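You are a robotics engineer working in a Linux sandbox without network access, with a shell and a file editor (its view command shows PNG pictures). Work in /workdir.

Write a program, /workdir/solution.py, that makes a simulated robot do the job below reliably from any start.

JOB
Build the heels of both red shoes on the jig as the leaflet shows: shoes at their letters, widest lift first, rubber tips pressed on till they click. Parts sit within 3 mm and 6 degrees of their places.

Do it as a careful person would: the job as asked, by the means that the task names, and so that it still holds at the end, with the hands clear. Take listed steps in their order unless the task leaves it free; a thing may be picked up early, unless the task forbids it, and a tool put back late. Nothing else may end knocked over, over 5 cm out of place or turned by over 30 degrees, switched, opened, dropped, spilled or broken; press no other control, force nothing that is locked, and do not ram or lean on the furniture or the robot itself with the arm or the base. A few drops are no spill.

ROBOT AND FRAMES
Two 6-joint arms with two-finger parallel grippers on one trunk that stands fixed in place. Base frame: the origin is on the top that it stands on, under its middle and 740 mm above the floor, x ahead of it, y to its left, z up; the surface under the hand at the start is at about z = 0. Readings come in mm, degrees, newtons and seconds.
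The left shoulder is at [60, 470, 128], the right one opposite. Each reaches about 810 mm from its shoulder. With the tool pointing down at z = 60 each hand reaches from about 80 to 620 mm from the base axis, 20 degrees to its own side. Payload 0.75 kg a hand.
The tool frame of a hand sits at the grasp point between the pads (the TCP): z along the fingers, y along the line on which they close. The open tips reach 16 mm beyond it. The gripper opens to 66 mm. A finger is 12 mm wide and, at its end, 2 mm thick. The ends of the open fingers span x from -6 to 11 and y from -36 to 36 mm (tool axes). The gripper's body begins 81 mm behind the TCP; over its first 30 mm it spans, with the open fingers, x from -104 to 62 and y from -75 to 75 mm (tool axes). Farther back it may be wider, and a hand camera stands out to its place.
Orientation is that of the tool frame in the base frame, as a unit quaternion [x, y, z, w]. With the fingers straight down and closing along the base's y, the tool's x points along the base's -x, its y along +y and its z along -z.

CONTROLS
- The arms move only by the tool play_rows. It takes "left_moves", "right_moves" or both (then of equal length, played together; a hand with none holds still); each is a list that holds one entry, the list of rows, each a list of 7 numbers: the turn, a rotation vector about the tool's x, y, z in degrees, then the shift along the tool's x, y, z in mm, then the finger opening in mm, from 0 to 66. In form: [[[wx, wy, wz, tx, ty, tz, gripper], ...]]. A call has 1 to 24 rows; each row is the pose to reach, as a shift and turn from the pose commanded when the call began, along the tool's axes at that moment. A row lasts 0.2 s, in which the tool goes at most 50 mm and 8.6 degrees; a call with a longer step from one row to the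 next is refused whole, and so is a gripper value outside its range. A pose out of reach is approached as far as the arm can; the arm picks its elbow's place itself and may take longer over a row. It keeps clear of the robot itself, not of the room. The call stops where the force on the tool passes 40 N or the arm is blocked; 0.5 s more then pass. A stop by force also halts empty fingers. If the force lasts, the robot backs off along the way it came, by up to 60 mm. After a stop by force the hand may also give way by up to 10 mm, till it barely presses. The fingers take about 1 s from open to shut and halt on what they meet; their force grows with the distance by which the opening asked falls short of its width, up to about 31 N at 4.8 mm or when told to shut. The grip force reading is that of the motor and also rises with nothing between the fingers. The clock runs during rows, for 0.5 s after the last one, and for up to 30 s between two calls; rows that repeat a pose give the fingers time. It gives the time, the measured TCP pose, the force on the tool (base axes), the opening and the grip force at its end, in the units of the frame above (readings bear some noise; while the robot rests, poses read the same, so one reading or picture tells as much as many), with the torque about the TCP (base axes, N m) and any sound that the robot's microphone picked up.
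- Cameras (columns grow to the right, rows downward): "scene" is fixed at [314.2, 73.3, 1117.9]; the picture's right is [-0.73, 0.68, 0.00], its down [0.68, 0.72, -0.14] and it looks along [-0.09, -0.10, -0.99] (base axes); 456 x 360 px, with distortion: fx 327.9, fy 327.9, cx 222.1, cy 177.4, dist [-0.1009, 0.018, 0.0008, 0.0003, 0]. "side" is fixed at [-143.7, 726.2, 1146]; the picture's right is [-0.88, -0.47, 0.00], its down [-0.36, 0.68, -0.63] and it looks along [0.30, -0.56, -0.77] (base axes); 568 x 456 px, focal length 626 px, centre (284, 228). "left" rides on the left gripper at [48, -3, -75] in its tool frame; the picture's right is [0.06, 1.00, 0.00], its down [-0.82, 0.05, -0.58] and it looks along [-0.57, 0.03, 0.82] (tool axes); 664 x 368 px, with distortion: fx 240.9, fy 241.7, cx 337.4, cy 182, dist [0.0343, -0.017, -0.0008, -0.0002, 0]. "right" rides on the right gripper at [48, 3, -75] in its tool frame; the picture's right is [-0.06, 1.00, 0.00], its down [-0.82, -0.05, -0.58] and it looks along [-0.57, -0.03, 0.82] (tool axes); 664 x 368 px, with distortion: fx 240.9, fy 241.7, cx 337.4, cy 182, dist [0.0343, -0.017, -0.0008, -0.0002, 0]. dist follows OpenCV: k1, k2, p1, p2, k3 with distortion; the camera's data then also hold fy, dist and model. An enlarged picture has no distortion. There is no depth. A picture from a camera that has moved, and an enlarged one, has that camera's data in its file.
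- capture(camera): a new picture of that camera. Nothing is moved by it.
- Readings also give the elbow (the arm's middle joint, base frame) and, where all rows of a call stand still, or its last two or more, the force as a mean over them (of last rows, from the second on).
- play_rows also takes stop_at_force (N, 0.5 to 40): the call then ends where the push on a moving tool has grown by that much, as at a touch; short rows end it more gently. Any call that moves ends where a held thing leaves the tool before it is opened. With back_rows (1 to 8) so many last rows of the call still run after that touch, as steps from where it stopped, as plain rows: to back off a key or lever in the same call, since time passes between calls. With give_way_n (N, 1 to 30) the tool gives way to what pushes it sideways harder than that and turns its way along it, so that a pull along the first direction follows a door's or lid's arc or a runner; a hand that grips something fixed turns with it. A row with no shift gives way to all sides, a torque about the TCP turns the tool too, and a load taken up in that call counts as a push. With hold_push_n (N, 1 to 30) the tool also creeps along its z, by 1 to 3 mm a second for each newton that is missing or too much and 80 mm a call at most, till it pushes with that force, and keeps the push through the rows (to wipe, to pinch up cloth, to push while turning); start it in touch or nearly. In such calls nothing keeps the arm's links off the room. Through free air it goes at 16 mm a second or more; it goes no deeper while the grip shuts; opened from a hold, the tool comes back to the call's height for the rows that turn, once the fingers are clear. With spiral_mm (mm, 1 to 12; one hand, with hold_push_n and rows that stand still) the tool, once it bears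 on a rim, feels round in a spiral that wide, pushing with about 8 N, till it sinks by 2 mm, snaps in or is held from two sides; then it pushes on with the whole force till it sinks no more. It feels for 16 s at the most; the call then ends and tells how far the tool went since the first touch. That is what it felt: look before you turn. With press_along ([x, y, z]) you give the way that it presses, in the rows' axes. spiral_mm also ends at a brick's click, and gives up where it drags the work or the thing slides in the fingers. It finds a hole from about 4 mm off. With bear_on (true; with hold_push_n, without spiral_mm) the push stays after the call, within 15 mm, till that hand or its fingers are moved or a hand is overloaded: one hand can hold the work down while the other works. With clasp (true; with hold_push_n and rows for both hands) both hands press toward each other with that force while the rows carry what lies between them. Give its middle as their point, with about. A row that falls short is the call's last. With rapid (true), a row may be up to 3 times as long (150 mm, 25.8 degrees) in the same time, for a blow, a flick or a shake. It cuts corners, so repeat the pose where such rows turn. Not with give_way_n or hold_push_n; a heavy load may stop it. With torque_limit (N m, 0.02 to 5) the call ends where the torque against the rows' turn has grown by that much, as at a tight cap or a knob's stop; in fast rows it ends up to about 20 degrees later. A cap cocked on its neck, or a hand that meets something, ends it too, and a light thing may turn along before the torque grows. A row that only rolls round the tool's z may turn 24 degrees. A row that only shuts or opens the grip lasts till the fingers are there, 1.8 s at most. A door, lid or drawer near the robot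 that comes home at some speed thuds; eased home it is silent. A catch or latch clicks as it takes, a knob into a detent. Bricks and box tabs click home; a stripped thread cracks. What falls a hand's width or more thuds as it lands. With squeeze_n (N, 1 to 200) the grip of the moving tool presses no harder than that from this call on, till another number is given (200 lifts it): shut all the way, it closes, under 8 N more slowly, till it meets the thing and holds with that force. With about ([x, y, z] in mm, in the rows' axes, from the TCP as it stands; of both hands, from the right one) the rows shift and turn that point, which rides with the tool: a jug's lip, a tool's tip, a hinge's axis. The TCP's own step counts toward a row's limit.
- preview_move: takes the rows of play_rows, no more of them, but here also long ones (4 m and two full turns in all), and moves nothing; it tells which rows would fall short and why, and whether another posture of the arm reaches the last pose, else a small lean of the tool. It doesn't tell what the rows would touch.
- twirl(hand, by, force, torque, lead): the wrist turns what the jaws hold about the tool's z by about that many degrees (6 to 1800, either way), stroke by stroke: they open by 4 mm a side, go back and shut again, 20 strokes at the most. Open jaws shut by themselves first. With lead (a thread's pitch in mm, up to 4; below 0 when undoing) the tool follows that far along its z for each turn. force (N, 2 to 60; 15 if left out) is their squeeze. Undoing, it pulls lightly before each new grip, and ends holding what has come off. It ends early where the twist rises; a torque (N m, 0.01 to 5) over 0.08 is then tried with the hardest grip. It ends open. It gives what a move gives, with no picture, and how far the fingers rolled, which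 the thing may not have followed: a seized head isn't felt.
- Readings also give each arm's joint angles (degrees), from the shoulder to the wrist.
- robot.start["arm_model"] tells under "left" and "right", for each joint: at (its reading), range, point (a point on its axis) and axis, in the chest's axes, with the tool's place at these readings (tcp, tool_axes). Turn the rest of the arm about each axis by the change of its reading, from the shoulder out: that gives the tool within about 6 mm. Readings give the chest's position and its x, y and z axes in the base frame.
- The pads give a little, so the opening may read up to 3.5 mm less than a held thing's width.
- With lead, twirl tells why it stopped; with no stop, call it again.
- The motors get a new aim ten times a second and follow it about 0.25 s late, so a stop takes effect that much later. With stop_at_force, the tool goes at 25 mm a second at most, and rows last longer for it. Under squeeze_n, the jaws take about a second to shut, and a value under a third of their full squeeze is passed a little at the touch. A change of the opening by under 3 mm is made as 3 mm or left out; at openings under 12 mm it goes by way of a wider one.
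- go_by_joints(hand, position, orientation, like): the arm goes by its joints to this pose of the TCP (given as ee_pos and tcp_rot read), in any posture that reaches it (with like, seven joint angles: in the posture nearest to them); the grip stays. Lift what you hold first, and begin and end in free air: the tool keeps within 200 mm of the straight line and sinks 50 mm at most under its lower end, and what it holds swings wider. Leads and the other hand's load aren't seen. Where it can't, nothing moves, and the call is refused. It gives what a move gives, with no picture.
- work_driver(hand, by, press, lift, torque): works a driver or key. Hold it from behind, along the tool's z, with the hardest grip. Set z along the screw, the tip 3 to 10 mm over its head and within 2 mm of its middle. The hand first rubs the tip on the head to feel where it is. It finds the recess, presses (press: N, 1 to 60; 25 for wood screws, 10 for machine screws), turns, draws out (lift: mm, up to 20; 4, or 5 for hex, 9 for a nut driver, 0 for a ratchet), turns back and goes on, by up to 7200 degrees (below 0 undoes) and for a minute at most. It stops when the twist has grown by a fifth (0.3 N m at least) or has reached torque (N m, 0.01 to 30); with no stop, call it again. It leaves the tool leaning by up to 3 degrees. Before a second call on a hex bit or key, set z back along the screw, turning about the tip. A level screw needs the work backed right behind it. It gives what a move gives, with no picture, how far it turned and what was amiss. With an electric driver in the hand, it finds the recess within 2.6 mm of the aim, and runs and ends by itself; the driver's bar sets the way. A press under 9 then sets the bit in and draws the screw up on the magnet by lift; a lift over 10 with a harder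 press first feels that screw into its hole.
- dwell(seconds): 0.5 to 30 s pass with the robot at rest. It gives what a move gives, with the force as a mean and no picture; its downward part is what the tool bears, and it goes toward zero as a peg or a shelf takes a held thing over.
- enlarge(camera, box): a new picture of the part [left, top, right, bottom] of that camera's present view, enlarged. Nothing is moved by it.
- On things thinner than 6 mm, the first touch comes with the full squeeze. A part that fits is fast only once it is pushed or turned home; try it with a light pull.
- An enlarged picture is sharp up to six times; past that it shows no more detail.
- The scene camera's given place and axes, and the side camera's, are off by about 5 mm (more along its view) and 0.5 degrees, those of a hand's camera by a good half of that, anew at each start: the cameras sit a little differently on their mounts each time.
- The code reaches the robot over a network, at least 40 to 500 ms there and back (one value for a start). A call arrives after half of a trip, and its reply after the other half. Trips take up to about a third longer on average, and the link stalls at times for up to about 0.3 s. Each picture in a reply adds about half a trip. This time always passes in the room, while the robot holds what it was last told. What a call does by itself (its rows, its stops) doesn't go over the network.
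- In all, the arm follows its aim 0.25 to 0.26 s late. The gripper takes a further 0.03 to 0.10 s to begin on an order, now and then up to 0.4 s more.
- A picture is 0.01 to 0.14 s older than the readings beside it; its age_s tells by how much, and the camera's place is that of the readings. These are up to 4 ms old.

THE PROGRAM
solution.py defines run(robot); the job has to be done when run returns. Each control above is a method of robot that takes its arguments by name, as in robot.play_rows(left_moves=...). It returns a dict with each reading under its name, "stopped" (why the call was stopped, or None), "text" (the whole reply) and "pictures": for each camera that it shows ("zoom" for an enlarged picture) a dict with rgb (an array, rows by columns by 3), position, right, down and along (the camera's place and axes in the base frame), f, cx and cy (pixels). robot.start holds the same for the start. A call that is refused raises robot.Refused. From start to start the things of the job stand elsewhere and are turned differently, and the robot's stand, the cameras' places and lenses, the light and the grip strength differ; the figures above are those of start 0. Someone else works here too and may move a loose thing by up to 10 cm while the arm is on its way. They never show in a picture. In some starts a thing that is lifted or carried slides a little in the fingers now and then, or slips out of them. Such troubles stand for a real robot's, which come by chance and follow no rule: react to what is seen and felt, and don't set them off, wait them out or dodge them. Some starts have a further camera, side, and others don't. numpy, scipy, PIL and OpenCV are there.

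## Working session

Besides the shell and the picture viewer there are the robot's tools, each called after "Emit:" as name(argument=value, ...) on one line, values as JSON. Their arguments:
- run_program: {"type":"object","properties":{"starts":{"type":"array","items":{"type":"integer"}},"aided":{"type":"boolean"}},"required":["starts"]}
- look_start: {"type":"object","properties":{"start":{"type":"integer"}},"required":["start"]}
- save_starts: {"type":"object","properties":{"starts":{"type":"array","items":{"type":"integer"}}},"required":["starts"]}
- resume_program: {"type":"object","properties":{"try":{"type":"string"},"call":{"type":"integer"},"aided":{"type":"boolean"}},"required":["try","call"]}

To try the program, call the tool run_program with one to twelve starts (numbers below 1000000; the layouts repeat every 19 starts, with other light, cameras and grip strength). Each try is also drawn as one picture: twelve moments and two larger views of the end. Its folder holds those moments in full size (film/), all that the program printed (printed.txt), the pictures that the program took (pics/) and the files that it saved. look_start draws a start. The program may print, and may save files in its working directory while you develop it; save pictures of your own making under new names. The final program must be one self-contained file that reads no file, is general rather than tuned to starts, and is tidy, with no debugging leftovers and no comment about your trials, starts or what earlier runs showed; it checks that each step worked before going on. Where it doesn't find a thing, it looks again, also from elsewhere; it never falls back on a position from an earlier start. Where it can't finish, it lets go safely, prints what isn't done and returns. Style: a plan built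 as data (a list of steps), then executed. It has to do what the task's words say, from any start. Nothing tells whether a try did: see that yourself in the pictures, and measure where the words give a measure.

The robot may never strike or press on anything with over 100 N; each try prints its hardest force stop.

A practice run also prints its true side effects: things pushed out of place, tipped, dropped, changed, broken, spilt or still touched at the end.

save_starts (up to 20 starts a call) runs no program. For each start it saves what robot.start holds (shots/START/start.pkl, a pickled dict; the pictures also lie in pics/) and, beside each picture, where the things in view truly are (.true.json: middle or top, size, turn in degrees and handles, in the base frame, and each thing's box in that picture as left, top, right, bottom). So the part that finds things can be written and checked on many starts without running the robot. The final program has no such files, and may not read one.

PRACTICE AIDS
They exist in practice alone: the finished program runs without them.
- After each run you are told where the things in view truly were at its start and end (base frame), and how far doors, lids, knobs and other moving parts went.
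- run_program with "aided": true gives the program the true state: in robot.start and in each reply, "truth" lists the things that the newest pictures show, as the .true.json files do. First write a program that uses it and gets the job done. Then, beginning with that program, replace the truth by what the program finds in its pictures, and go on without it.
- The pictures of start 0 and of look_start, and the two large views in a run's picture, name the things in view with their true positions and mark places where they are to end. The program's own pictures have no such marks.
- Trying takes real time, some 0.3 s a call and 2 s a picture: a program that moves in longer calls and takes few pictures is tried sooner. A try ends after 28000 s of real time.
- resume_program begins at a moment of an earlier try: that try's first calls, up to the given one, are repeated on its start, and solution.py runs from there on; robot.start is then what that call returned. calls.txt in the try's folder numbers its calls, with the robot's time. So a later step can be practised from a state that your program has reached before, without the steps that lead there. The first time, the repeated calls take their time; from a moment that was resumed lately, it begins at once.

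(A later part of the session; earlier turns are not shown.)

Emit:
run_program(starts=[500,501,502,503,504,505,506,507,508,509,511,515])

```text
start 500: the program ran to its end; ended at 770 s after 374 calls; force stops 0; side effects: none; picture: runs/047_start500/film.png
truly, at the start (base frame, mm): heeling jig middle [330.0, 75.0, 59.0], turned -90.0 degrees; left red shoe middle [346.0, 249.0, 73.0], turned -1.0 degrees; brown heel lift middle [346.0, 348.0, 20.0], turned -1.0 degrees; cream heel lift middle [261.0, 349.0, 20.0], turned -1.0 degrees; orange heel lift middle [431.0, 347.0, 20.0], turned -1.0 degrees; grey heel lift middle [347.0, 430.0, 20.0], turned -1.0 degrees; right red shoe middle [336.0, -117.0, 73.0], turned 3.0 degrees; brown heel lift middle [429.0, -294.0, 20.0], turned 3.0 degrees; cream heel lift middle [344.0, -298.0, 20.0], turned 3.0 degrees; orange heel lift middle [255.0, -221.0, 20.0], turned 3.0 degrees; grey heel lift middle [340.0, -216.0, 20.0], turned 3.0 degrees; rubber heel tip middle [432.0, 429.0, 20.0], turned -1.0 degrees; rubber heel tip middle [260.0, -303.0, 20.0], turned 3.0 degrees; right heel parts board middle [341.0, -204.0, 51.0], turned -87.0 degrees; left heel parts board middle [347.0, 336.0, 51.0], turned -91.0 degrees; leaflet middle [629.0, 25.0, 133.0], turned -93.0 degrees
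truly, at the end (base frame, mm): heeling jig middle [330.0, 75.0, 59.0], turned -90.0 degrees; left red shoe middle [331.0, 128.0, 89.0], turned 0.0 degrees; brown heel lift middle [245.0, 127.0, 115.0], turned 0.0 degrees; cream heel lift middle [245.0, 127.0, 122.0], turned 0.0 degrees; orange heel lift middle [245.0, 127.0, 129.0], turned -1.0 degrees; grey heel lift middle [245.0, 127.0, 136.0], turned 0.0 degrees; right red shoe middle [330.0, 22.0, 89.0], turned 0.0 degrees; brown heel lift middle [245.0, 23.0, 115.0], turned -1.0 degrees; cream heel lift middle [245.0, 23.0, 122.0], turned 0.0 degrees; orange heel lift middle [245.0, 23.0, 129.0], turned 0.0 degrees; grey heel lift middle [245.0, 23.0, 136.0], turned 0.0 degrees; rubber heel tip middle [245.0, 127.0, 144.0], turned 0.0 degrees; rubber heel tip middle [245.0, 23.0, 144.0], turned 0.0 degrees; left heel parts board middle [348.0, 336.0, 51.0], turned -91.0 degrees; right heel parts board middle [341.0, -204.0, 51.0], turned -87.0 degrees; duster middle [264.0, 605.0, 19.0], its own corners [[333.0, 650.0, 1.0], [312.0, 576.0, 18.0], [174.0, 554.0, 1.0], [177.0, 636.0, 11.0]], 24% lying open
Setback at 'put the rubber tip on the right shoe': the right rubber tip did not go on
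Both heels are built.

start 501: the program ran to its end; ended at 661 s after 352 calls; force stops 0; side effects: none; picture: runs/047_start501/film.png
truly, at the start (base frame, mm): heeling jig middle [330.0, 75.0, 59.0], turned -90.0 degrees; left red shoe middle [347.0, 247.0, 73.0], turned 1.0 degrees; brown heel lift middle [344.0, 347.0, 20.0], turned 1.0 degrees; cream heel lift middle [259.0, 346.0, 20.0], turned 1.0 degrees; orange heel lift middle [429.0, 348.0, 20.0], turned 1.0 degrees; grey heel lift middle [344.0, 429.0, 20.0], turned 1.0 degrees; right red shoe middle [340.0, -109.0, 73.0], turned 1.0 degrees; brown heel lift middle [425.0, -290.0, 20.0], turned 1.0 degrees; cream heel lift middle [340.0, -291.0, 20.0], turned 1.0 degrees; orange heel lift middle [255.0, -210.0, 20.0], turned 1.0 degrees; grey heel lift middle [340.0, -209.0, 20.0], turned 1.0 degrees; rubber heel tip middle [429.0, 430.0, 20.0], turned 1.0 degrees; rubber heel tip middle [256.0, -292.0, 20.0], turned 1.0 degrees; right heel parts board middle [341.0, -197.0, 51.0], turned -89.0 degrees; left heel parts board middle [346.0, 335.0, 51.0], turned -89.0 degrees; leaflet middle [594.0, 86.0, 133.0], turned -90.0 degrees
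truly, at the end (base frame, mm): heeling jig middle [330.0, 75.0, 59.0], turned -90.0 degrees; left red shoe middle [330.0, 128.0, 89.0], turned 0.0 degrees; brown heel lift middle [245.0, 127.0, 115.0], turned 0.0 degrees; cream heel lift middle [245.0, 127.0, 122.0], turned 0.0 degrees; orange heel lift middle [245.0, 127.0, 129.0], turned 0.0 degrees; grey heel lift middle [245.0, 127.0, 136.0], turned 0.0 degrees; right red shoe middle [330.0, 23.0, 89.0], turned 0.0 degrees; brown heel lift middle [245.0, 23.0, 115.0], turned 0.0 degrees; cream heel lift middle [245.0, 23.0, 122.0], turned 0.0 degrees; orange heel lift middle [245.0, 24.0, 129.0], turned 0.0 degrees; grey heel lift middle [245.0, 23.0, 136.0], turned 0.0 degrees; rubber heel tip middle [245.0, 127.0, 144.0], turned 1.0 degrees; rubber heel tip middle [245.0, 23.0, 144.0], turned 2.0 degrees; left heel parts board middle [346.0, 335.0, 51.0], turned -89.0 degrees; right heel parts board middle [341.0, -197.0, 51.0], turned -89.0 degrees; duster middle [264.0, 605.0, 19.0], its own corners [[333.0, 650.0, 1.0], [312.0, 576.0, 18.0], [174.0, 554.0, 1.0], [177.0, 636.0, 11.0]], 24% lying open
Setback at 'put the rubber tip on the right shoe': the right rubber tip did not go on
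Both heels are built.

start 502: the program ran to its end; ended at 694 s after 353 calls; force stops 0; side effects: none; picture: runs/047_start502/film.png
truly, at the start (base frame, mm): heeling jig middle [330.0, 25.0, 59.0], turned -90.0 degrees; left red shoe middle [340.0, 208.0, 73.0], turned 0.0 degrees; brown heel lift middle [338.0, 307.0, 20.0], turned 0.0 degrees; cream heel lift middle [253.0, 307.0, 20.0], turned 0.0 degrees; orange heel lift middle [423.0, 307.0, 20.0], turned 0.0 degrees; grey heel lift middle [339.0, 389.0, 20.0], turned 0.0 degrees; right red shoe middle [346.0, -142.0, 73.0], turned -2.0 degrees; brown heel lift middle [424.0, -326.0, 20.0], turned -2.0 degrees; cream heel lift middle [339.0, -323.0, 20.0], turned -2.0 degrees; orange heel lift middle [257.0, -238.0, 20.0], turned -2.0 degrees; grey heel lift middle [342.0, -241.0, 20.0], turned -2.0 degrees; rubber heel tip middle [424.0, 389.0, 20.0], turned 0.0 degrees; rubber heel tip middle [254.0, -320.0, 20.0], turned -2.0 degrees; right heel parts board middle [344.0, -229.0, 51.0], turned -92.0 degrees; left heel parts board middle [340.0, 295.0, 51.0], turned -90.0 degrees; leaflet middle [618.0, 92.0, 133.0], turned -94.0 degrees
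truly, at the end (base frame, mm): heeling jig middle [330.0, 25.0, 59.0], turned -90.0 degrees; left red shoe middle [330.0, 78.0, 89.0], turned 0.0 degrees; brown heel lift middle [245.0, 77.0, 115.0], turned 0.0 degrees; cream heel lift middle [245.0, 78.0, 122.0], turned 0.0 degrees; orange heel lift middle [245.0, 78.0, 129.0], turned 0.0 degrees; grey heel lift middle [245.0, 78.0, 136.0], turned 0.0 degrees; right red shoe middle [330.0, -28.0, 89.0], turned 0.0 degrees; brown heel lift middle [245.0, -26.0, 115.0], turned -1.0 degrees; cream heel lift middle [245.0, -26.0, 122.0], turned 0.0 degrees; orange heel lift middle [245.0, -27.0, 129.0], turned 0.0 degrees; grey heel lift middle [245.0, -27.0, 136.0], turned 0.0 degrees; rubber heel tip middle [245.0, 77.0, 144.0], turned 0.0 degrees; rubber heel tip middle [245.0, -27.0, 144.0], turned 0.0 degrees; left heel parts board middle [340.0, 295.0, 51.0], turned -90.0 degrees; right heel parts board middle [344.0, -229.0, 51.0], turned -92.0 degrees; duster middle [264.0, 555.0, 19.0], its own corners [[333.0, 600.0, 1.0], [312.0, 526.0, 18.0], [174.0, 504.0, 1.0], [177.0, 586.0, 11.0]], 24% lying open
Both heels are built.

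start 503: the program ran to its end; ended at 712 s after 344 calls; force stops 0; side effects: none; picture: runs/047_start503/film.png
truly, at the start (base frame, mm): heeling jig middle [330.0, 25.0, 59.0], turned -90.0 degrees; left red shoe middle [336.0, 227.0, 73.0], turned -4.0 degrees; brown heel lift middle [341.0, 326.0, 20.0], turned -4.0 degrees; cream heel lift middle [256.0, 331.0, 20.0], turned -4.0 degrees; orange heel lift middle [426.0, 321.0, 20.0], turned -4.0 degrees; grey heel lift middle [346.0, 408.0, 20.0], turned -4.0 degrees; right red shoe middle [337.0, -161.0, 73.0], turned 0.0 degrees; brown heel lift middle [421.0, -342.0, 20.0], turned 0.0 degrees; cream heel lift middle [336.0, -343.0, 20.0], turned 0.0 degrees; orange heel lift middle [251.0, -261.0, 20.0], turned 0.0 degrees; grey heel lift middle [336.0, -261.0, 20.0], turned 0.0 degrees; rubber heel tip middle [431.0, 402.0, 20.0], turned -4.0 degrees; rubber heel tip middle [252.0, -343.0, 20.0], turned 0.0 degrees; right heel parts board middle [338.0, -249.0, 51.0], turned -90.0 degrees; leaflet middle [614.0, -22.0, 133.0], turned -89.0 degrees; left heel parts board middle [342.0, 314.0, 51.0], turned -94.0 degrees
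truly, at the end (base frame, mm): heeling jig middle [330.0, 25.0, 59.0], turned -90.0 degrees; left red shoe middle [330.0, 78.0, 89.0], turned 0.0 degrees; brown heel lift middle [245.0, 77.0, 115.0], turned 0.0 degrees; cream heel lift middle [245.0, 77.0, 122.0], turned 0.0 degrees; orange heel lift middle [245.0, 77.0, 129.0], turned 0.0 degrees; grey heel lift middle [245.0, 77.0, 136.0], turned 0.0 degrees; right red shoe middle [330.0, -28.0, 89.0], turned 0.0 degrees; brown heel lift middle [245.0, -26.0, 115.0], turned 0.0 degrees; cream heel lift middle [245.0, -27.0, 122.0], turned 0.0 degrees; orange heel lift middle [245.0, -27.0, 129.0], turned -1.0 degrees; grey heel lift middle [245.0, -27.0, 136.0], turned 0.0 degrees; rubber heel tip middle [245.0, 77.0, 144.0], turned 0.0 degrees; rubber heel tip middle [245.0, -27.0, 144.0], turned 0.0 degrees; left heel parts board middle [342.0, 314.0, 51.0], turned -94.0 degrees; right heel parts board middle [338.0, -248.0, 51.0], turned -90.0 degrees; duster middle [264.0, 555.0, 19.0], its own corners [[333.0, 600.0, 1.0], [312.0, 526.0, 18.0], [174.0, 504.0, 1.0], [177.0, 586.0, 11.0]], 24% lying open
Both heels are built.

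start 504: the program ran to its end; ended at 649 s after 370 calls; force stops 0; side effects: none; picture: runs/047_start504/film.png
truly, at the start (base frame, mm): heeling jig middle [330.0, -25.0, 59.0], turned -90.0 degrees; left red shoe middle [347.0, 159.0, 73.0], turned -1.0 degrees; brown heel lift middle [347.0, 258.0, 20.0], turned -1.0 degrees; cream heel lift middle [262.0, 260.0, 20.0], turned -1.0 degrees; orange heel lift middle [432.0, 256.0, 20.0], turned -1.0 degrees; grey heel lift middle [349.0, 340.0, 20.0], turned -1.0 degrees; right red shoe middle [344.0, -206.0, 73.0], turned 3.0 degrees; brown heel lift middle [437.0, -383.0, 20.0], turned 3.0 degrees; cream heel lift middle [352.0, -387.0, 20.0], turned 3.0 degrees; orange heel lift middle [263.0, -310.0, 20.0], turned 3.0 degrees; grey heel lift middle [348.0, -305.0, 20.0], turned 3.0 degrees; rubber heel tip middle [434.0, 338.0, 20.0], turned -1.0 degrees; rubber heel tip middle [267.0, -392.0, 20.0], turned 3.0 degrees; left heel parts board middle [349.0, 246.0, 51.0], turned -91.0 degrees; leaflet middle [616.0, 50.0, 133.0], turned -86.0 degrees; right heel parts board middle [349.0, -293.0, 51.0], turned -87.0 degrees
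truly, at the end (base frame, mm): heeling jig middle [330.0, -25.0, 59.0], turned -90.0 degrees; left red shoe middle [330.0, 28.0, 89.0], turned 0.0 degrees; brown heel lift middle [245.0, 27.0, 115.0], turned 0.0 degrees; cream heel lift middle [245.0, 27.0, 122.0], turned 0.0 degrees; orange heel lift middle [245.0, 27.0, 129.0], turned 0.0 degrees; grey heel lift middle [245.0, 27.0, 136.0], turned 0.0 degrees; right red shoe middle [330.0, -78.0, 89.0], turned 0.0 degrees; brown heel lift middle [245.0, -77.0, 115.0], turned 1.0 degrees; cream heel lift middle [245.0, -77.0, 122.0], turned 0.0 degrees; orange heel lift middle [245.0, -77.0, 129.0], turned 1.0 degrees; grey heel lift middle [245.0, -77.0, 136.0], turned 0.0 degrees; rubber heel tip middle [245.0, 27.0, 144.0], turned -1.0 degrees; rubber heel tip middle [245.0, -77.0, 144.0], turned 0.0 degrees; right heel parts board middle [349.0, -293.0, 51.0], turned -87.0 degrees; left heel parts board middle [349.0, 246.0, 51.0], turned -91.0 degrees; duster middle [264.0, 505.0, 19.0], its own corners [[333.0, 550.0, 1.0], [312.0, 476.0, 18.0], [174.0, 454.0, 1.0], [177.0, 536.0, 11.0]], 24% lying open
Both heels are built.

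start 505: the program ran to its end; ended at 675 s after 363 calls; force stops 0; side effects: none; picture: runs/047_start505/film.png
truly, at the start (base frame, mm): heeling jig middle [330.0, 75.0, 59.0], turned -90.0 degrees; left red shoe middle [329.0, 279.0, 73.0], turned -5.0 degrees; brown heel lift middle [336.0, 378.0, 20.0], turned -5.0 degrees; cream heel lift middle [252.0, 386.0, 20.0], turned -5.0 degrees; orange heel lift middle [421.0, 370.0, 20.0], turned -5.0 degrees; grey heel lift middle [344.0, 460.0, 20.0], turned -5.0 degrees; right red shoe middle [340.0, -105.0, 73.0], turned 6.0 degrees; brown heel lift middle [441.0, -277.0, 20.0], turned 6.0 degrees; cream heel lift middle [356.0, -286.0, 20.0], turned 6.0 degrees; orange heel lift middle [264.0, -212.0, 20.0], turned 6.0 degrees; grey heel lift middle [348.0, -204.0, 20.0], turned 6.0 degrees; rubber heel tip middle [428.0, 452.0, 20.0], turned -5.0 degrees; rubber heel tip middle [272.0, -294.0, 20.0], turned 6.0 degrees; right heel parts board middle [349.0, -192.0, 51.0], turned -84.0 degrees; left heel parts board middle [337.0, 366.0, 51.0], turned -95.0 degrees; leaflet middle [624.0, 59.0, 133.0], turned -96.0 degrees
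truly, at the end (base frame, mm): heeling jig middle [330.0, 75.0, 59.0], turned -90.0 degrees; left red shoe middle [330.0, 128.0, 89.0], turned 0.0 degrees; brown heel lift middle [245.0, 127.0, 115.0], turned 0.0 degrees; cream heel lift middle [245.0, 127.0, 122.0], turned 0.0 degrees; orange heel lift middle [245.0, 128.0, 129.0], turned 0.0 degrees; grey heel lift middle [245.0, 127.0, 136.0], turned 0.0 degrees; right red shoe middle [330.0, 22.0, 89.0], turned 0.0 degrees; brown heel lift middle [244.0, 22.0, 115.0], turned 0.0 degrees; cream heel lift middle [245.0, 23.0, 122.0], turned 0.0 degrees; orange heel lift middle [245.0, 23.0, 129.0], turned 0.0 degrees; grey heel lift middle [245.0, 23.0, 136.0], turned 0.0 degrees; rubber heel tip middle [245.0, 127.0, 144.0], turned -1.0 degrees; rubber heel tip middle [245.0, 23.0, 144.0], turned 0.0 degrees; left heel parts board middle [337.0, 365.0, 51.0], turned -95.0 degrees; right heel parts board middle [349.0, -192.0, 51.0], turned -84.0 degrees; duster middle [264.0, 605.0, 19.0], its own corners [[333.0, 650.0, 1.0], [312.0, 576.0, 18.0], [174.0, 554.0, 1.0], [177.0, 636.0, 11.0]], 24% lying open
Setback at 'set the right shoe on the jig': the right shoe is not in the fingers
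Both heels are built.

start 506: the program ran to its end; ended at 739 s after 351 calls; force stops 0; side effects: none; picture: runs/047_start506/film.png
truly, at the start (base frame, mm): heeling jig middle [330.0, 75.0, 59.0], turned -90.0 degrees; left red shoe middle [338.0, 262.0, 73.0], turned 2.0 degrees; brown heel lift middle [334.0, 361.0, 20.0], turned 2.0 degrees; cream heel lift middle [249.0, 359.0, 20.0], turned 2.0 degrees; orange heel lift middle [419.0, 363.0, 20.0], turned 2.0 degrees; grey heel lift middle [332.0, 443.0, 20.0], turned 2.0 degrees; right red shoe middle [336.0, -97.0, 73.0], turned 0.0 degrees; brown heel lift middle [418.0, -279.0, 20.0], turned 0.0 degrees; cream heel lift middle [334.0, -278.0, 20.0], turned 0.0 degrees; orange heel lift middle [249.0, -196.0, 20.0], turned 0.0 degrees; grey heel lift middle [334.0, -196.0, 20.0], turned 0.0 degrees; rubber heel tip middle [417.0, 445.0, 20.0], turned 2.0 degrees; rubber heel tip middle [249.0, -278.0, 20.0], turned 0.0 degrees; right heel parts board middle [335.0, -184.0, 51.0], turned -90.0 degrees; left heel parts board middle [336.0, 349.0, 51.0], turned -88.0 degrees; leaflet middle [632.0, 36.0, 133.0], turned -92.0 degrees
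truly, at the end (base frame, mm): heeling jig middle [330.0, 75.0, 59.0], turned -90.0 degrees; left red shoe middle [330.0, 128.0, 89.0], turned 0.0 degrees; brown heel lift middle [245.0, 126.0, 115.0], turned -1.0 degrees; cream heel lift middle [245.0, 127.0, 122.0], turned 0.0 degrees; orange heel lift middle [245.0, 126.0, 129.0], turned 0.0 degrees; grey heel lift middle [245.0, 126.0, 136.0], turned 0.0 degrees; right red shoe middle [330.0, 22.0, 89.0], turned 0.0 degrees; brown heel lift middle [245.0, 23.0, 115.0], turned 0.0 degrees; cream heel lift middle [245.0, 23.0, 122.0], turned 0.0 degrees; orange heel lift middle [245.0, 23.0, 129.0], turned 0.0 degrees; grey heel lift middle [245.0, 23.0, 136.0], turned 0.0 degrees; rubber heel tip middle [245.0, 127.0, 144.0], turned 0.0 degrees; rubber heel tip middle [245.0, 23.0, 144.0], turned 0.0 degrees; left heel parts board middle [336.0, 349.0, 51.0], turned -88.0 degrees; right heel parts board middle [336.0, -184.0, 51.0], turned -90.0 degrees; duster middle [264.0, 605.0, 19.0], its own corners [[333.0, 650.0, 1.0], [312.0, 576.0, 18.0], [174.0, 554.0, 1.0], [177.0, 636.0, 11.0]], 24% lying open
Both heels are built.

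start 507: the program ran to its end; ended at 746 s after 353 calls; force stops 0; side effects: none; picture: runs/047_start507/film.png
truly, at the start (base frame, mm): heeling jig middle [330.0, 25.0, 59.0], turned -90.0 degrees; left red shoe middle [345.0, 231.0, 73.0], turned -6.0 degrees; brown heel lift middle [353.0, 330.0, 20.0], turned -6.0 degrees; cream heel lift middle [268.0, 339.0, 20.0], turned -6.0 degrees; orange heel lift middle [438.0, 322.0, 20.0], turned -6.0 degrees; grey heel lift middle [361.0, 412.0, 20.0], turned -6.0 degrees; right red shoe middle [339.0, -160.0, 73.0], turned 1.0 degrees; brown heel lift middle [424.0, -340.0, 20.0], turned 1.0 degrees; cream heel lift middle [340.0, -341.0, 20.0], turned 1.0 degrees; orange heel lift middle [254.0, -260.0, 20.0], turned 1.0 degrees; grey heel lift middle [339.0, -259.0, 20.0], turned 1.0 degrees; rubber heel tip middle [446.0, 404.0, 20.0], turned -6.0 degrees; rubber heel tip middle [255.0, -342.0, 20.0], turned 1.0 degrees; right heel parts board middle [340.0, -247.0, 51.0], turned -89.0 degrees; leaflet middle [618.0, 93.0, 133.0], turned -90.0 degrees; left heel parts board middle [353.0, 318.0, 51.0], turned -96.0 degrees
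truly, at the end (base frame, mm): heeling jig middle [330.0, 25.0, 59.0], turned -90.0 degrees; left red shoe middle [330.0, 78.0, 89.0], turned 0.0 degrees; brown heel lift middle [245.0, 77.0, 115.0], turned 1.0 degrees; cream heel lift middle [245.0, 76.0, 122.0], turned 0.0 degrees; orange heel lift middle [245.0, 77.0, 129.0], turned 0.0 degrees; grey heel lift middle [245.0, 77.0, 136.0], turned 0.0 degrees; right red shoe middle [330.0, -28.0, 89.0], turned 0.0 degrees; brown heel lift middle [244.0, -27.0, 115.0], turned 0.0 degrees; cream heel lift middle [244.0, -27.0, 122.0], turned 0.0 degrees; orange heel lift middle [245.0, -27.0, 129.0], turned 1.0 degrees; grey heel lift middle [245.0, -27.0, 136.0], turned 1.0 degrees; rubber heel tip middle [245.0, 77.0, 144.0], turned 0.0 degrees; rubber heel tip middle [245.0, -27.0, 144.0], turned 0.0 degrees; left heel parts board middle [353.0, 318.0, 51.0], turned -96.0 degrees; right heel parts board middle [340.0, -247.0, 51.0], turned -90.0 degrees; duster middle [264.0, 555.0, 19.0], its own corners [[333.0, 600.0, 1.0], [312.0, 526.0, 18.0], [174.0, 504.0, 1.0], [177.0, 586.0, 11.0]], 24% lying open
Both heels are built.

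start 508: the program ran to its end; ended at 623 s after 355 calls; force stops 0; side effects: none; picture: runs/047_start508/film.png
truly, at the start (base frame, mm): heeling jig middle [330.0, 75.0, 59.0], turned -90.0 degrees; left red shoe middle [344.0, 260.0, 73.0], turned 1.0 degrees; brown heel lift middle [340.0, 359.0, 20.0], turned 1.0 degrees; cream heel lift middle [255.0, 357.0, 20.0], turned 1.0 degrees; orange heel lift middle [425.0, 361.0, 20.0], turned 1.0 degrees; grey heel lift middle [339.0, 441.0, 20.0], turned 1.0 degrees; right red shoe middle [343.0, -92.0, 73.0], turned 0.0 degrees; brown heel lift middle [425.0, -274.0, 20.0], turned 0.0 degrees; cream heel lift middle [340.0, -274.0, 20.0], turned 0.0 degrees; orange heel lift middle [256.0, -191.0, 20.0], turned 0.0 degrees; grey heel lift middle [341.0, -192.0, 20.0], turned 0.0 degrees; rubber heel tip middle [424.0, 443.0, 20.0], turned 1.0 degrees; rubber heel tip middle [255.0, -273.0, 20.0], turned 0.0 degrees; right heel parts board middle [342.0, -180.0, 51.0], turned -90.0 degrees; left heel parts board middle [342.0, 347.0, 51.0], turned -89.0 degrees; leaflet middle [610.0, 168.0, 133.0], turned -97.0 degrees
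truly, at the end (base frame, mm): heeling jig middle [330.0, 75.0, 59.0], turned -90.0 degrees; left red shoe middle [330.0, 128.0, 89.0], turned 0.0 degrees; brown heel lift middle [245.0, 127.0, 115.0], turned 1.0 degrees; cream heel lift middle [245.0, 127.0, 122.0], turned 1.0 degrees; orange heel lift middle [245.0, 126.0, 129.0], turned 1.0 degrees; grey heel lift middle [245.0, 126.0, 136.0], turned 1.0 degrees; right red shoe middle [330.0, 22.0, 89.0], turned 0.0 degrees; brown heel lift middle [245.0, 24.0, 115.0], turned 0.0 degrees; cream heel lift middle [245.0, 24.0, 122.0], turned 0.0 degrees; orange heel lift middle [245.0, 23.0, 129.0], turned 0.0 degrees; grey heel lift middle [245.0, 23.0, 136.0], turned 0.0 degrees; rubber heel tip middle [245.0, 127.0, 144.0], turned 0.0 degrees; rubber heel tip middle [245.0, 23.0, 144.0], turned 0.0 degrees; left heel parts board middle [342.0, 347.0, 51.0], turned -89.0 degrees; right heel parts board middle [342.0, -180.0, 51.0], turned -90.0 degrees; duster middle [264.0, 605.0, 19.0], its own corners [[333.0, 650.0, 1.0], [312.0, 576.0, 18.0], [174.0, 554.0, 1.0], [177.0, 636.0, 11.0]], 24% lying open
Both heels are built.

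start 509: the program ran to its end; ended at 642 s after 359 calls; force stops 0; side effects: none; picture: runs/047_start509/film.png
truly, at the start (base frame, mm): heeling jig middle [330.0, 25.0, 59.0], turned -90.0 degrees; left red shoe middle [344.0, 232.0, 73.0], turned -5.0 degrees; brown heel lift middle [350.0, 331.0, 20.0], turned -5.0 degrees; cream heel lift middle [266.0, 338.0, 20.0], turned -5.0 degrees; orange heel lift middle [435.0, 324.0, 20.0], turned -5.0 degrees; grey heel lift middle [358.0, 413.0, 20.0], turned -5.0 degrees; right red shoe middle [339.0, -164.0, 73.0], turned 0.0 degrees; brown heel lift middle [422.0, -346.0, 20.0], turned 0.0 degrees; cream heel lift middle [337.0, -346.0, 20.0], turned 0.0 degrees; orange heel lift middle [252.0, -264.0, 20.0], turned 0.0 degrees; grey heel lift middle [337.0, -264.0, 20.0], turned 0.0 degrees; rubber heel tip middle [442.0, 406.0, 20.0], turned -5.0 degrees; rubber heel tip middle [252.0, -346.0, 20.0], turned 0.0 degrees; right heel parts board middle [339.0, -252.0, 51.0], turned -90.0 degrees; left heel parts board middle [351.0, 319.0, 51.0], turned -95.0 degrees; leaflet middle [625.0, -32.0, 133.0], turned -90.0 degrees
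truly, at the end (base frame, mm): heeling jig middle [330.0, 25.0, 59.0], turned -90.0 degrees; left red shoe middle [330.0, 78.0, 89.0], turned 0.0 degrees; brown heel lift middle [245.0, 77.0, 115.0], turned 0.0 degrees; cream heel lift middle [245.0, 77.0, 122.0], turned -1.0 degrees; orange heel lift middle [245.0, 77.0, 129.0], turned 0.0 degrees; grey heel lift middle [245.0, 77.0, 136.0], turned 0.0 degrees; right red shoe middle [330.0, -27.0, 89.0], turned 0.0 degrees; brown heel lift middle [245.0, -26.0, 115.0], turned 0.0 degrees; cream heel lift middle [244.0, -27.0, 122.0], turned 1.0 degrees; orange heel lift middle [245.0, -27.0, 129.0], turned 0.0 degrees; grey heel lift middle [245.0, -27.0, 136.0], turned 1.0 degrees; rubber heel tip middle [245.0, 77.0, 144.0], turned 0.0 degrees; rubber heel tip middle [245.0, -27.0, 144.0], turned 1.0 degrees; left heel parts board middle [351.0, 319.0, 51.0], turned -95.0 degrees; right heel parts board middle [339.0, -251.0, 51.0], turned -90.0 degrees; duster middle [264.0, 555.0, 19.0], its own corners [[333.0, 600.0, 1.0], [312.0, 526.0, 18.0], [174.0, 504.0, 1.0], [177.0, 586.0, 11.0]], 24% lying open
Both heels are built.

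start 511: the program ran to its end; ended at 846 s after 375 calls; force stops 0; side effects: none; picture: runs/047_start511/film.png
truly, at the start (base frame, mm): heeling jig middle [330.0, -25.0, 59.0], turned -90.0 degrees; left red shoe middle [346.0, 168.0, 73.0], turned 3.0 degrees; brown heel lift middle [339.0, 267.0, 20.0], turned 3.0 degrees; cream heel lift middle [254.0, 262.0, 20.0], turned 3.0 degrees; orange heel lift middle [424.0, 271.0, 20.0], turned 3.0 degrees; grey heel lift middle [335.0, 349.0, 20.0], turned 3.0 degrees; right red shoe middle [257.0, -166.0, 29.0], turned -158.0 degrees; brown heel lift middle [421.0, -402.0, 20.0], turned 1.0 degrees; cream heel lift middle [337.0, -404.0, 20.0], turned 1.0 degrees; orange heel lift middle [250.0, -323.0, 20.0], turned 1.0 degrees; grey heel lift middle [335.0, -322.0, 20.0], turned 1.0 degrees; rubber heel tip middle [420.0, 353.0, 20.0], turned 3.0 degrees; rubber heel tip middle [252.0, -405.0, 20.0], turned 1.0 degrees; right heel parts board middle [337.0, -310.0, 51.0], turned -89.0 degrees; left heel parts board middle [341.0, 255.0, 51.0], turned -87.0 degrees; leaflet middle [611.0, -121.0, 133.0], turned -96.0 degrees
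truly, at the end (base frame, mm): heeling jig middle [330.0, -25.0, 59.0], turned -90.0 degrees; left red shoe middle [330.0, 28.0, 89.0], turned 0.0 degrees; brown heel lift middle [245.0, 27.0, 115.0], turned 0.0 degrees; cream heel lift middle [245.0, 28.0, 122.0], turned -2.0 degrees; orange heel lift middle [245.0, 28.0, 129.0], turned 0.0 degrees; grey heel lift middle [245.0, 28.0, 136.0], turned 0.0 degrees; right red shoe middle [330.0, -78.0, 89.0], turned 0.0 degrees; brown heel lift middle [245.0, -76.0, 115.0], turned 0.0 degrees; cream heel lift middle [245.0, -77.0, 122.0], turned -1.0 degrees; orange heel lift middle [245.0, -76.0, 129.0], turned 0.0 degrees; grey heel lift middle [245.0, -76.0, 136.0], turned 0.0 degrees; rubber heel tip middle [245.0, 27.0, 144.0], turned 0.0 degrees; rubber heel tip middle [245.0, -76.0, 144.0], turned 0.0 degrees; right heel parts board middle [337.0, -310.0, 51.0], turned -89.0 degrees; left heel parts board middle [341.0, 255.0, 51.0], turned -87.0 degrees; duster middle [264.0, 505.0, 19.0], its own corners [[333.0, 550.0, 1.0], [312.0, 476.0, 18.0], [174.0, 454.0, 1.0], [177.0, 536.0, 11.0]], 24% lying open
Setback at 'set the right shoe on the jig': the right shoe has yet to be taken by its waist
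Both heels are built.

start 515: the program ran to its end; ended at 987 s after 436 calls; force stops 0; side effects: none; picture: runs/047_start515/film.png
truly, at the start (base frame, mm): heeling jig middle [330.0, 75.0, 59.0], turned -90.0 degrees; left red shoe middle [314.0, 243.0, 67.0], turned -1.0 degrees; brown heel lift middle [338.0, 357.0, 20.0], turned 0.0 degrees; cream heel lift middle [253.0, 357.0, 20.0], turned 0.0 degrees; orange heel lift middle [423.0, 357.0, 20.0], turned 0.0 degrees; grey heel lift middle [339.0, 439.0, 20.0], turned 0.0 degrees; right red shoe middle [303.0, -77.0, 33.0], turned -147.0 degrees; brown heel lift middle [448.0, -288.0, 20.0], turned -2.0 degrees; cream heel lift middle [364.0, -285.0, 20.0], turned -2.0 degrees; orange heel lift middle [281.0, -200.0, 20.0], turned -2.0 degrees; grey heel lift middle [366.0, -203.0, 20.0], turned -2.0 degrees; rubber heel tip middle [424.0, 439.0, 20.0], turned 0.0 degrees; rubber heel tip middle [279.0, -282.0, 20.0], turned -2.0 degrees; right heel parts board middle [368.0, -191.0, 51.0], turned -92.0 degrees; left heel parts board middle [340.0, 345.0, 51.0], turned -90.0 degrees; leaflet middle [636.0, 131.0, 133.0], turned -93.0 degrees
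truly, at the end (base frame, mm): heeling jig middle [330.0, 75.0, 59.0], turned -90.0 degrees; left red shoe middle [330.0, 128.0, 89.0], turned 0.0 degrees; brown heel lift middle [245.0, 127.0, 115.0], turned 0.0 degrees; cream heel lift middle [245.0, 126.0, 122.0], turned 0.0 degrees; orange heel lift middle [245.0, 126.0, 129.0], turned 0.0 degrees; grey heel lift middle [245.0, 127.0, 136.0], turned 0.0 degrees; right red shoe middle [330.0, 22.0, 89.0], turned 0.0 degrees; brown heel lift middle [245.0, 23.0, 115.0], turned 1.0 degrees; cream heel lift middle [245.0, 23.0, 122.0], turned 0.0 degrees; orange heel lift middle [245.0, 23.0, 129.0], turned 0.0 degrees; grey heel lift middle [245.0, 23.0, 136.0], turned 0.0 degrees; rubber heel tip middle [245.0, 127.0, 144.0], turned 0.0 degrees; rubber heel tip middle [245.0, 23.0, 144.0], turned 1.0 degrees; left heel parts board middle [340.0, 345.0, 51.0], turned -90.0 degrees; right heel parts board middle [368.0, -191.0, 51.0], turned -92.0 degrees; duster middle [264.0, 605.0, 19.0], its own corners [[333.0, 650.0, 1.0], [312.0, 576.0, 18.0], [174.0, 554.0, 1.0], [177.0, 636.0, 11.0]], 24% lying open
Setback at 'set the right shoe on the jig': the right shoe has yet to be taken by its waist
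Setback at 'set the right shoe on the jig': the right shoe does not sit on the jig
Both heels are built.
```

View /workdir/runs/047_start505/film.png

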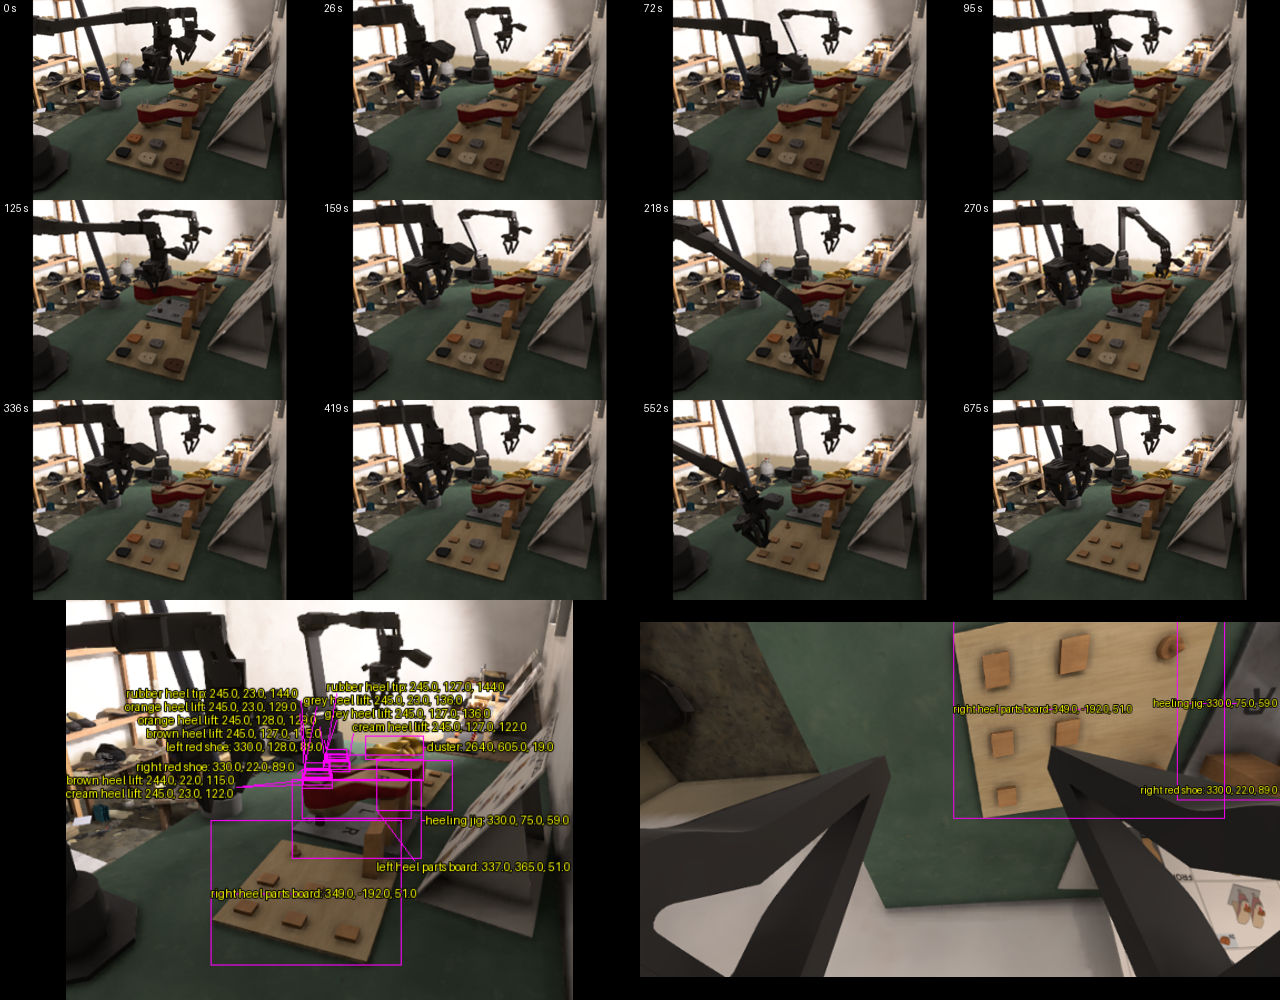

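View /workdir/runs/047_start515/film.png

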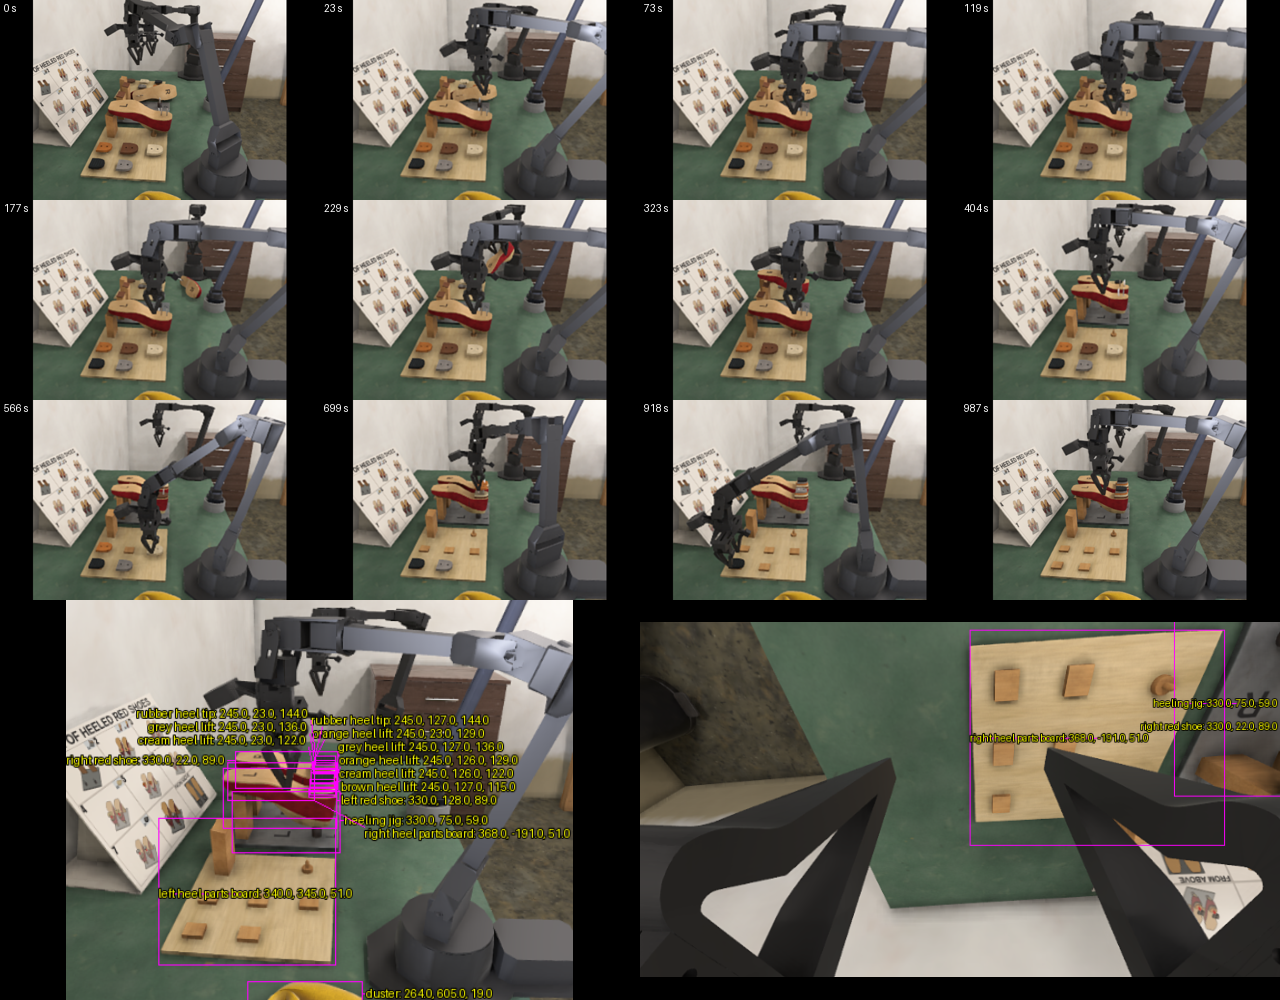

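```bash
cd /workdir && ls runs/047_start505 && cat mont.py && sed -n 36,62p runs/047_start505/calls.txt | cut -c1-170
```

```text
calls.txt
film
film.png
pics
printed.txt
solution.py
import sys,glob,cv2,numpy as np
d,cols,w=sys.argv[1],int(sys.argv[2]),int(sys.argv[3]); ims=[]
for n in sys.argv[4:]:
    f=glob.glob(f'runs/{d}/pics/{int(n):03d}_*.png')[0]; im=cv2.imread(f); im=cv2.resize(im,(w,int(w*im.shape[0]/im.shape[1])))
    cv2.putText(im,f.split('/')[-1][:-4],(5,im.shape[0]-8),0,.6,(0,255,255),2); ims.append(im)
while len(ims)%cols: ims.append(ims[0]*0)
cv2.imwrite('tmp/a.png',np.vstack([np.hstack(ims[i:i+cols]) for i in range(0,len(ims),cols)]))
36 78.1 s play_rows
37 78.2 s capture
38 81.5 s play_rows
39 81.7 s capture
40 84.7 s play_rows
41 84.8 s capture
42 86.8 s play_rows
43 90.3 s play_rows
44 91.7 s play_rows
45 93.7 s play_rows
46 95.3 s play_rows
47 95.4 s capture
48 103.7 s play_rows
49 103.8 s capture
50 109.5 s play_rows
51 109.6 s capture
52 113.3 s play_rows
53 113.4 s capture
54 116.4 s play_rows
55 116.5 s capture
56 119.6 s play_rows
57 119.7 s capture
58 121.8 s play_rows
59 124.8 s play_rows
60 124.9 s capture
61 130.0 s play_rows
62 130.2 s capture
```

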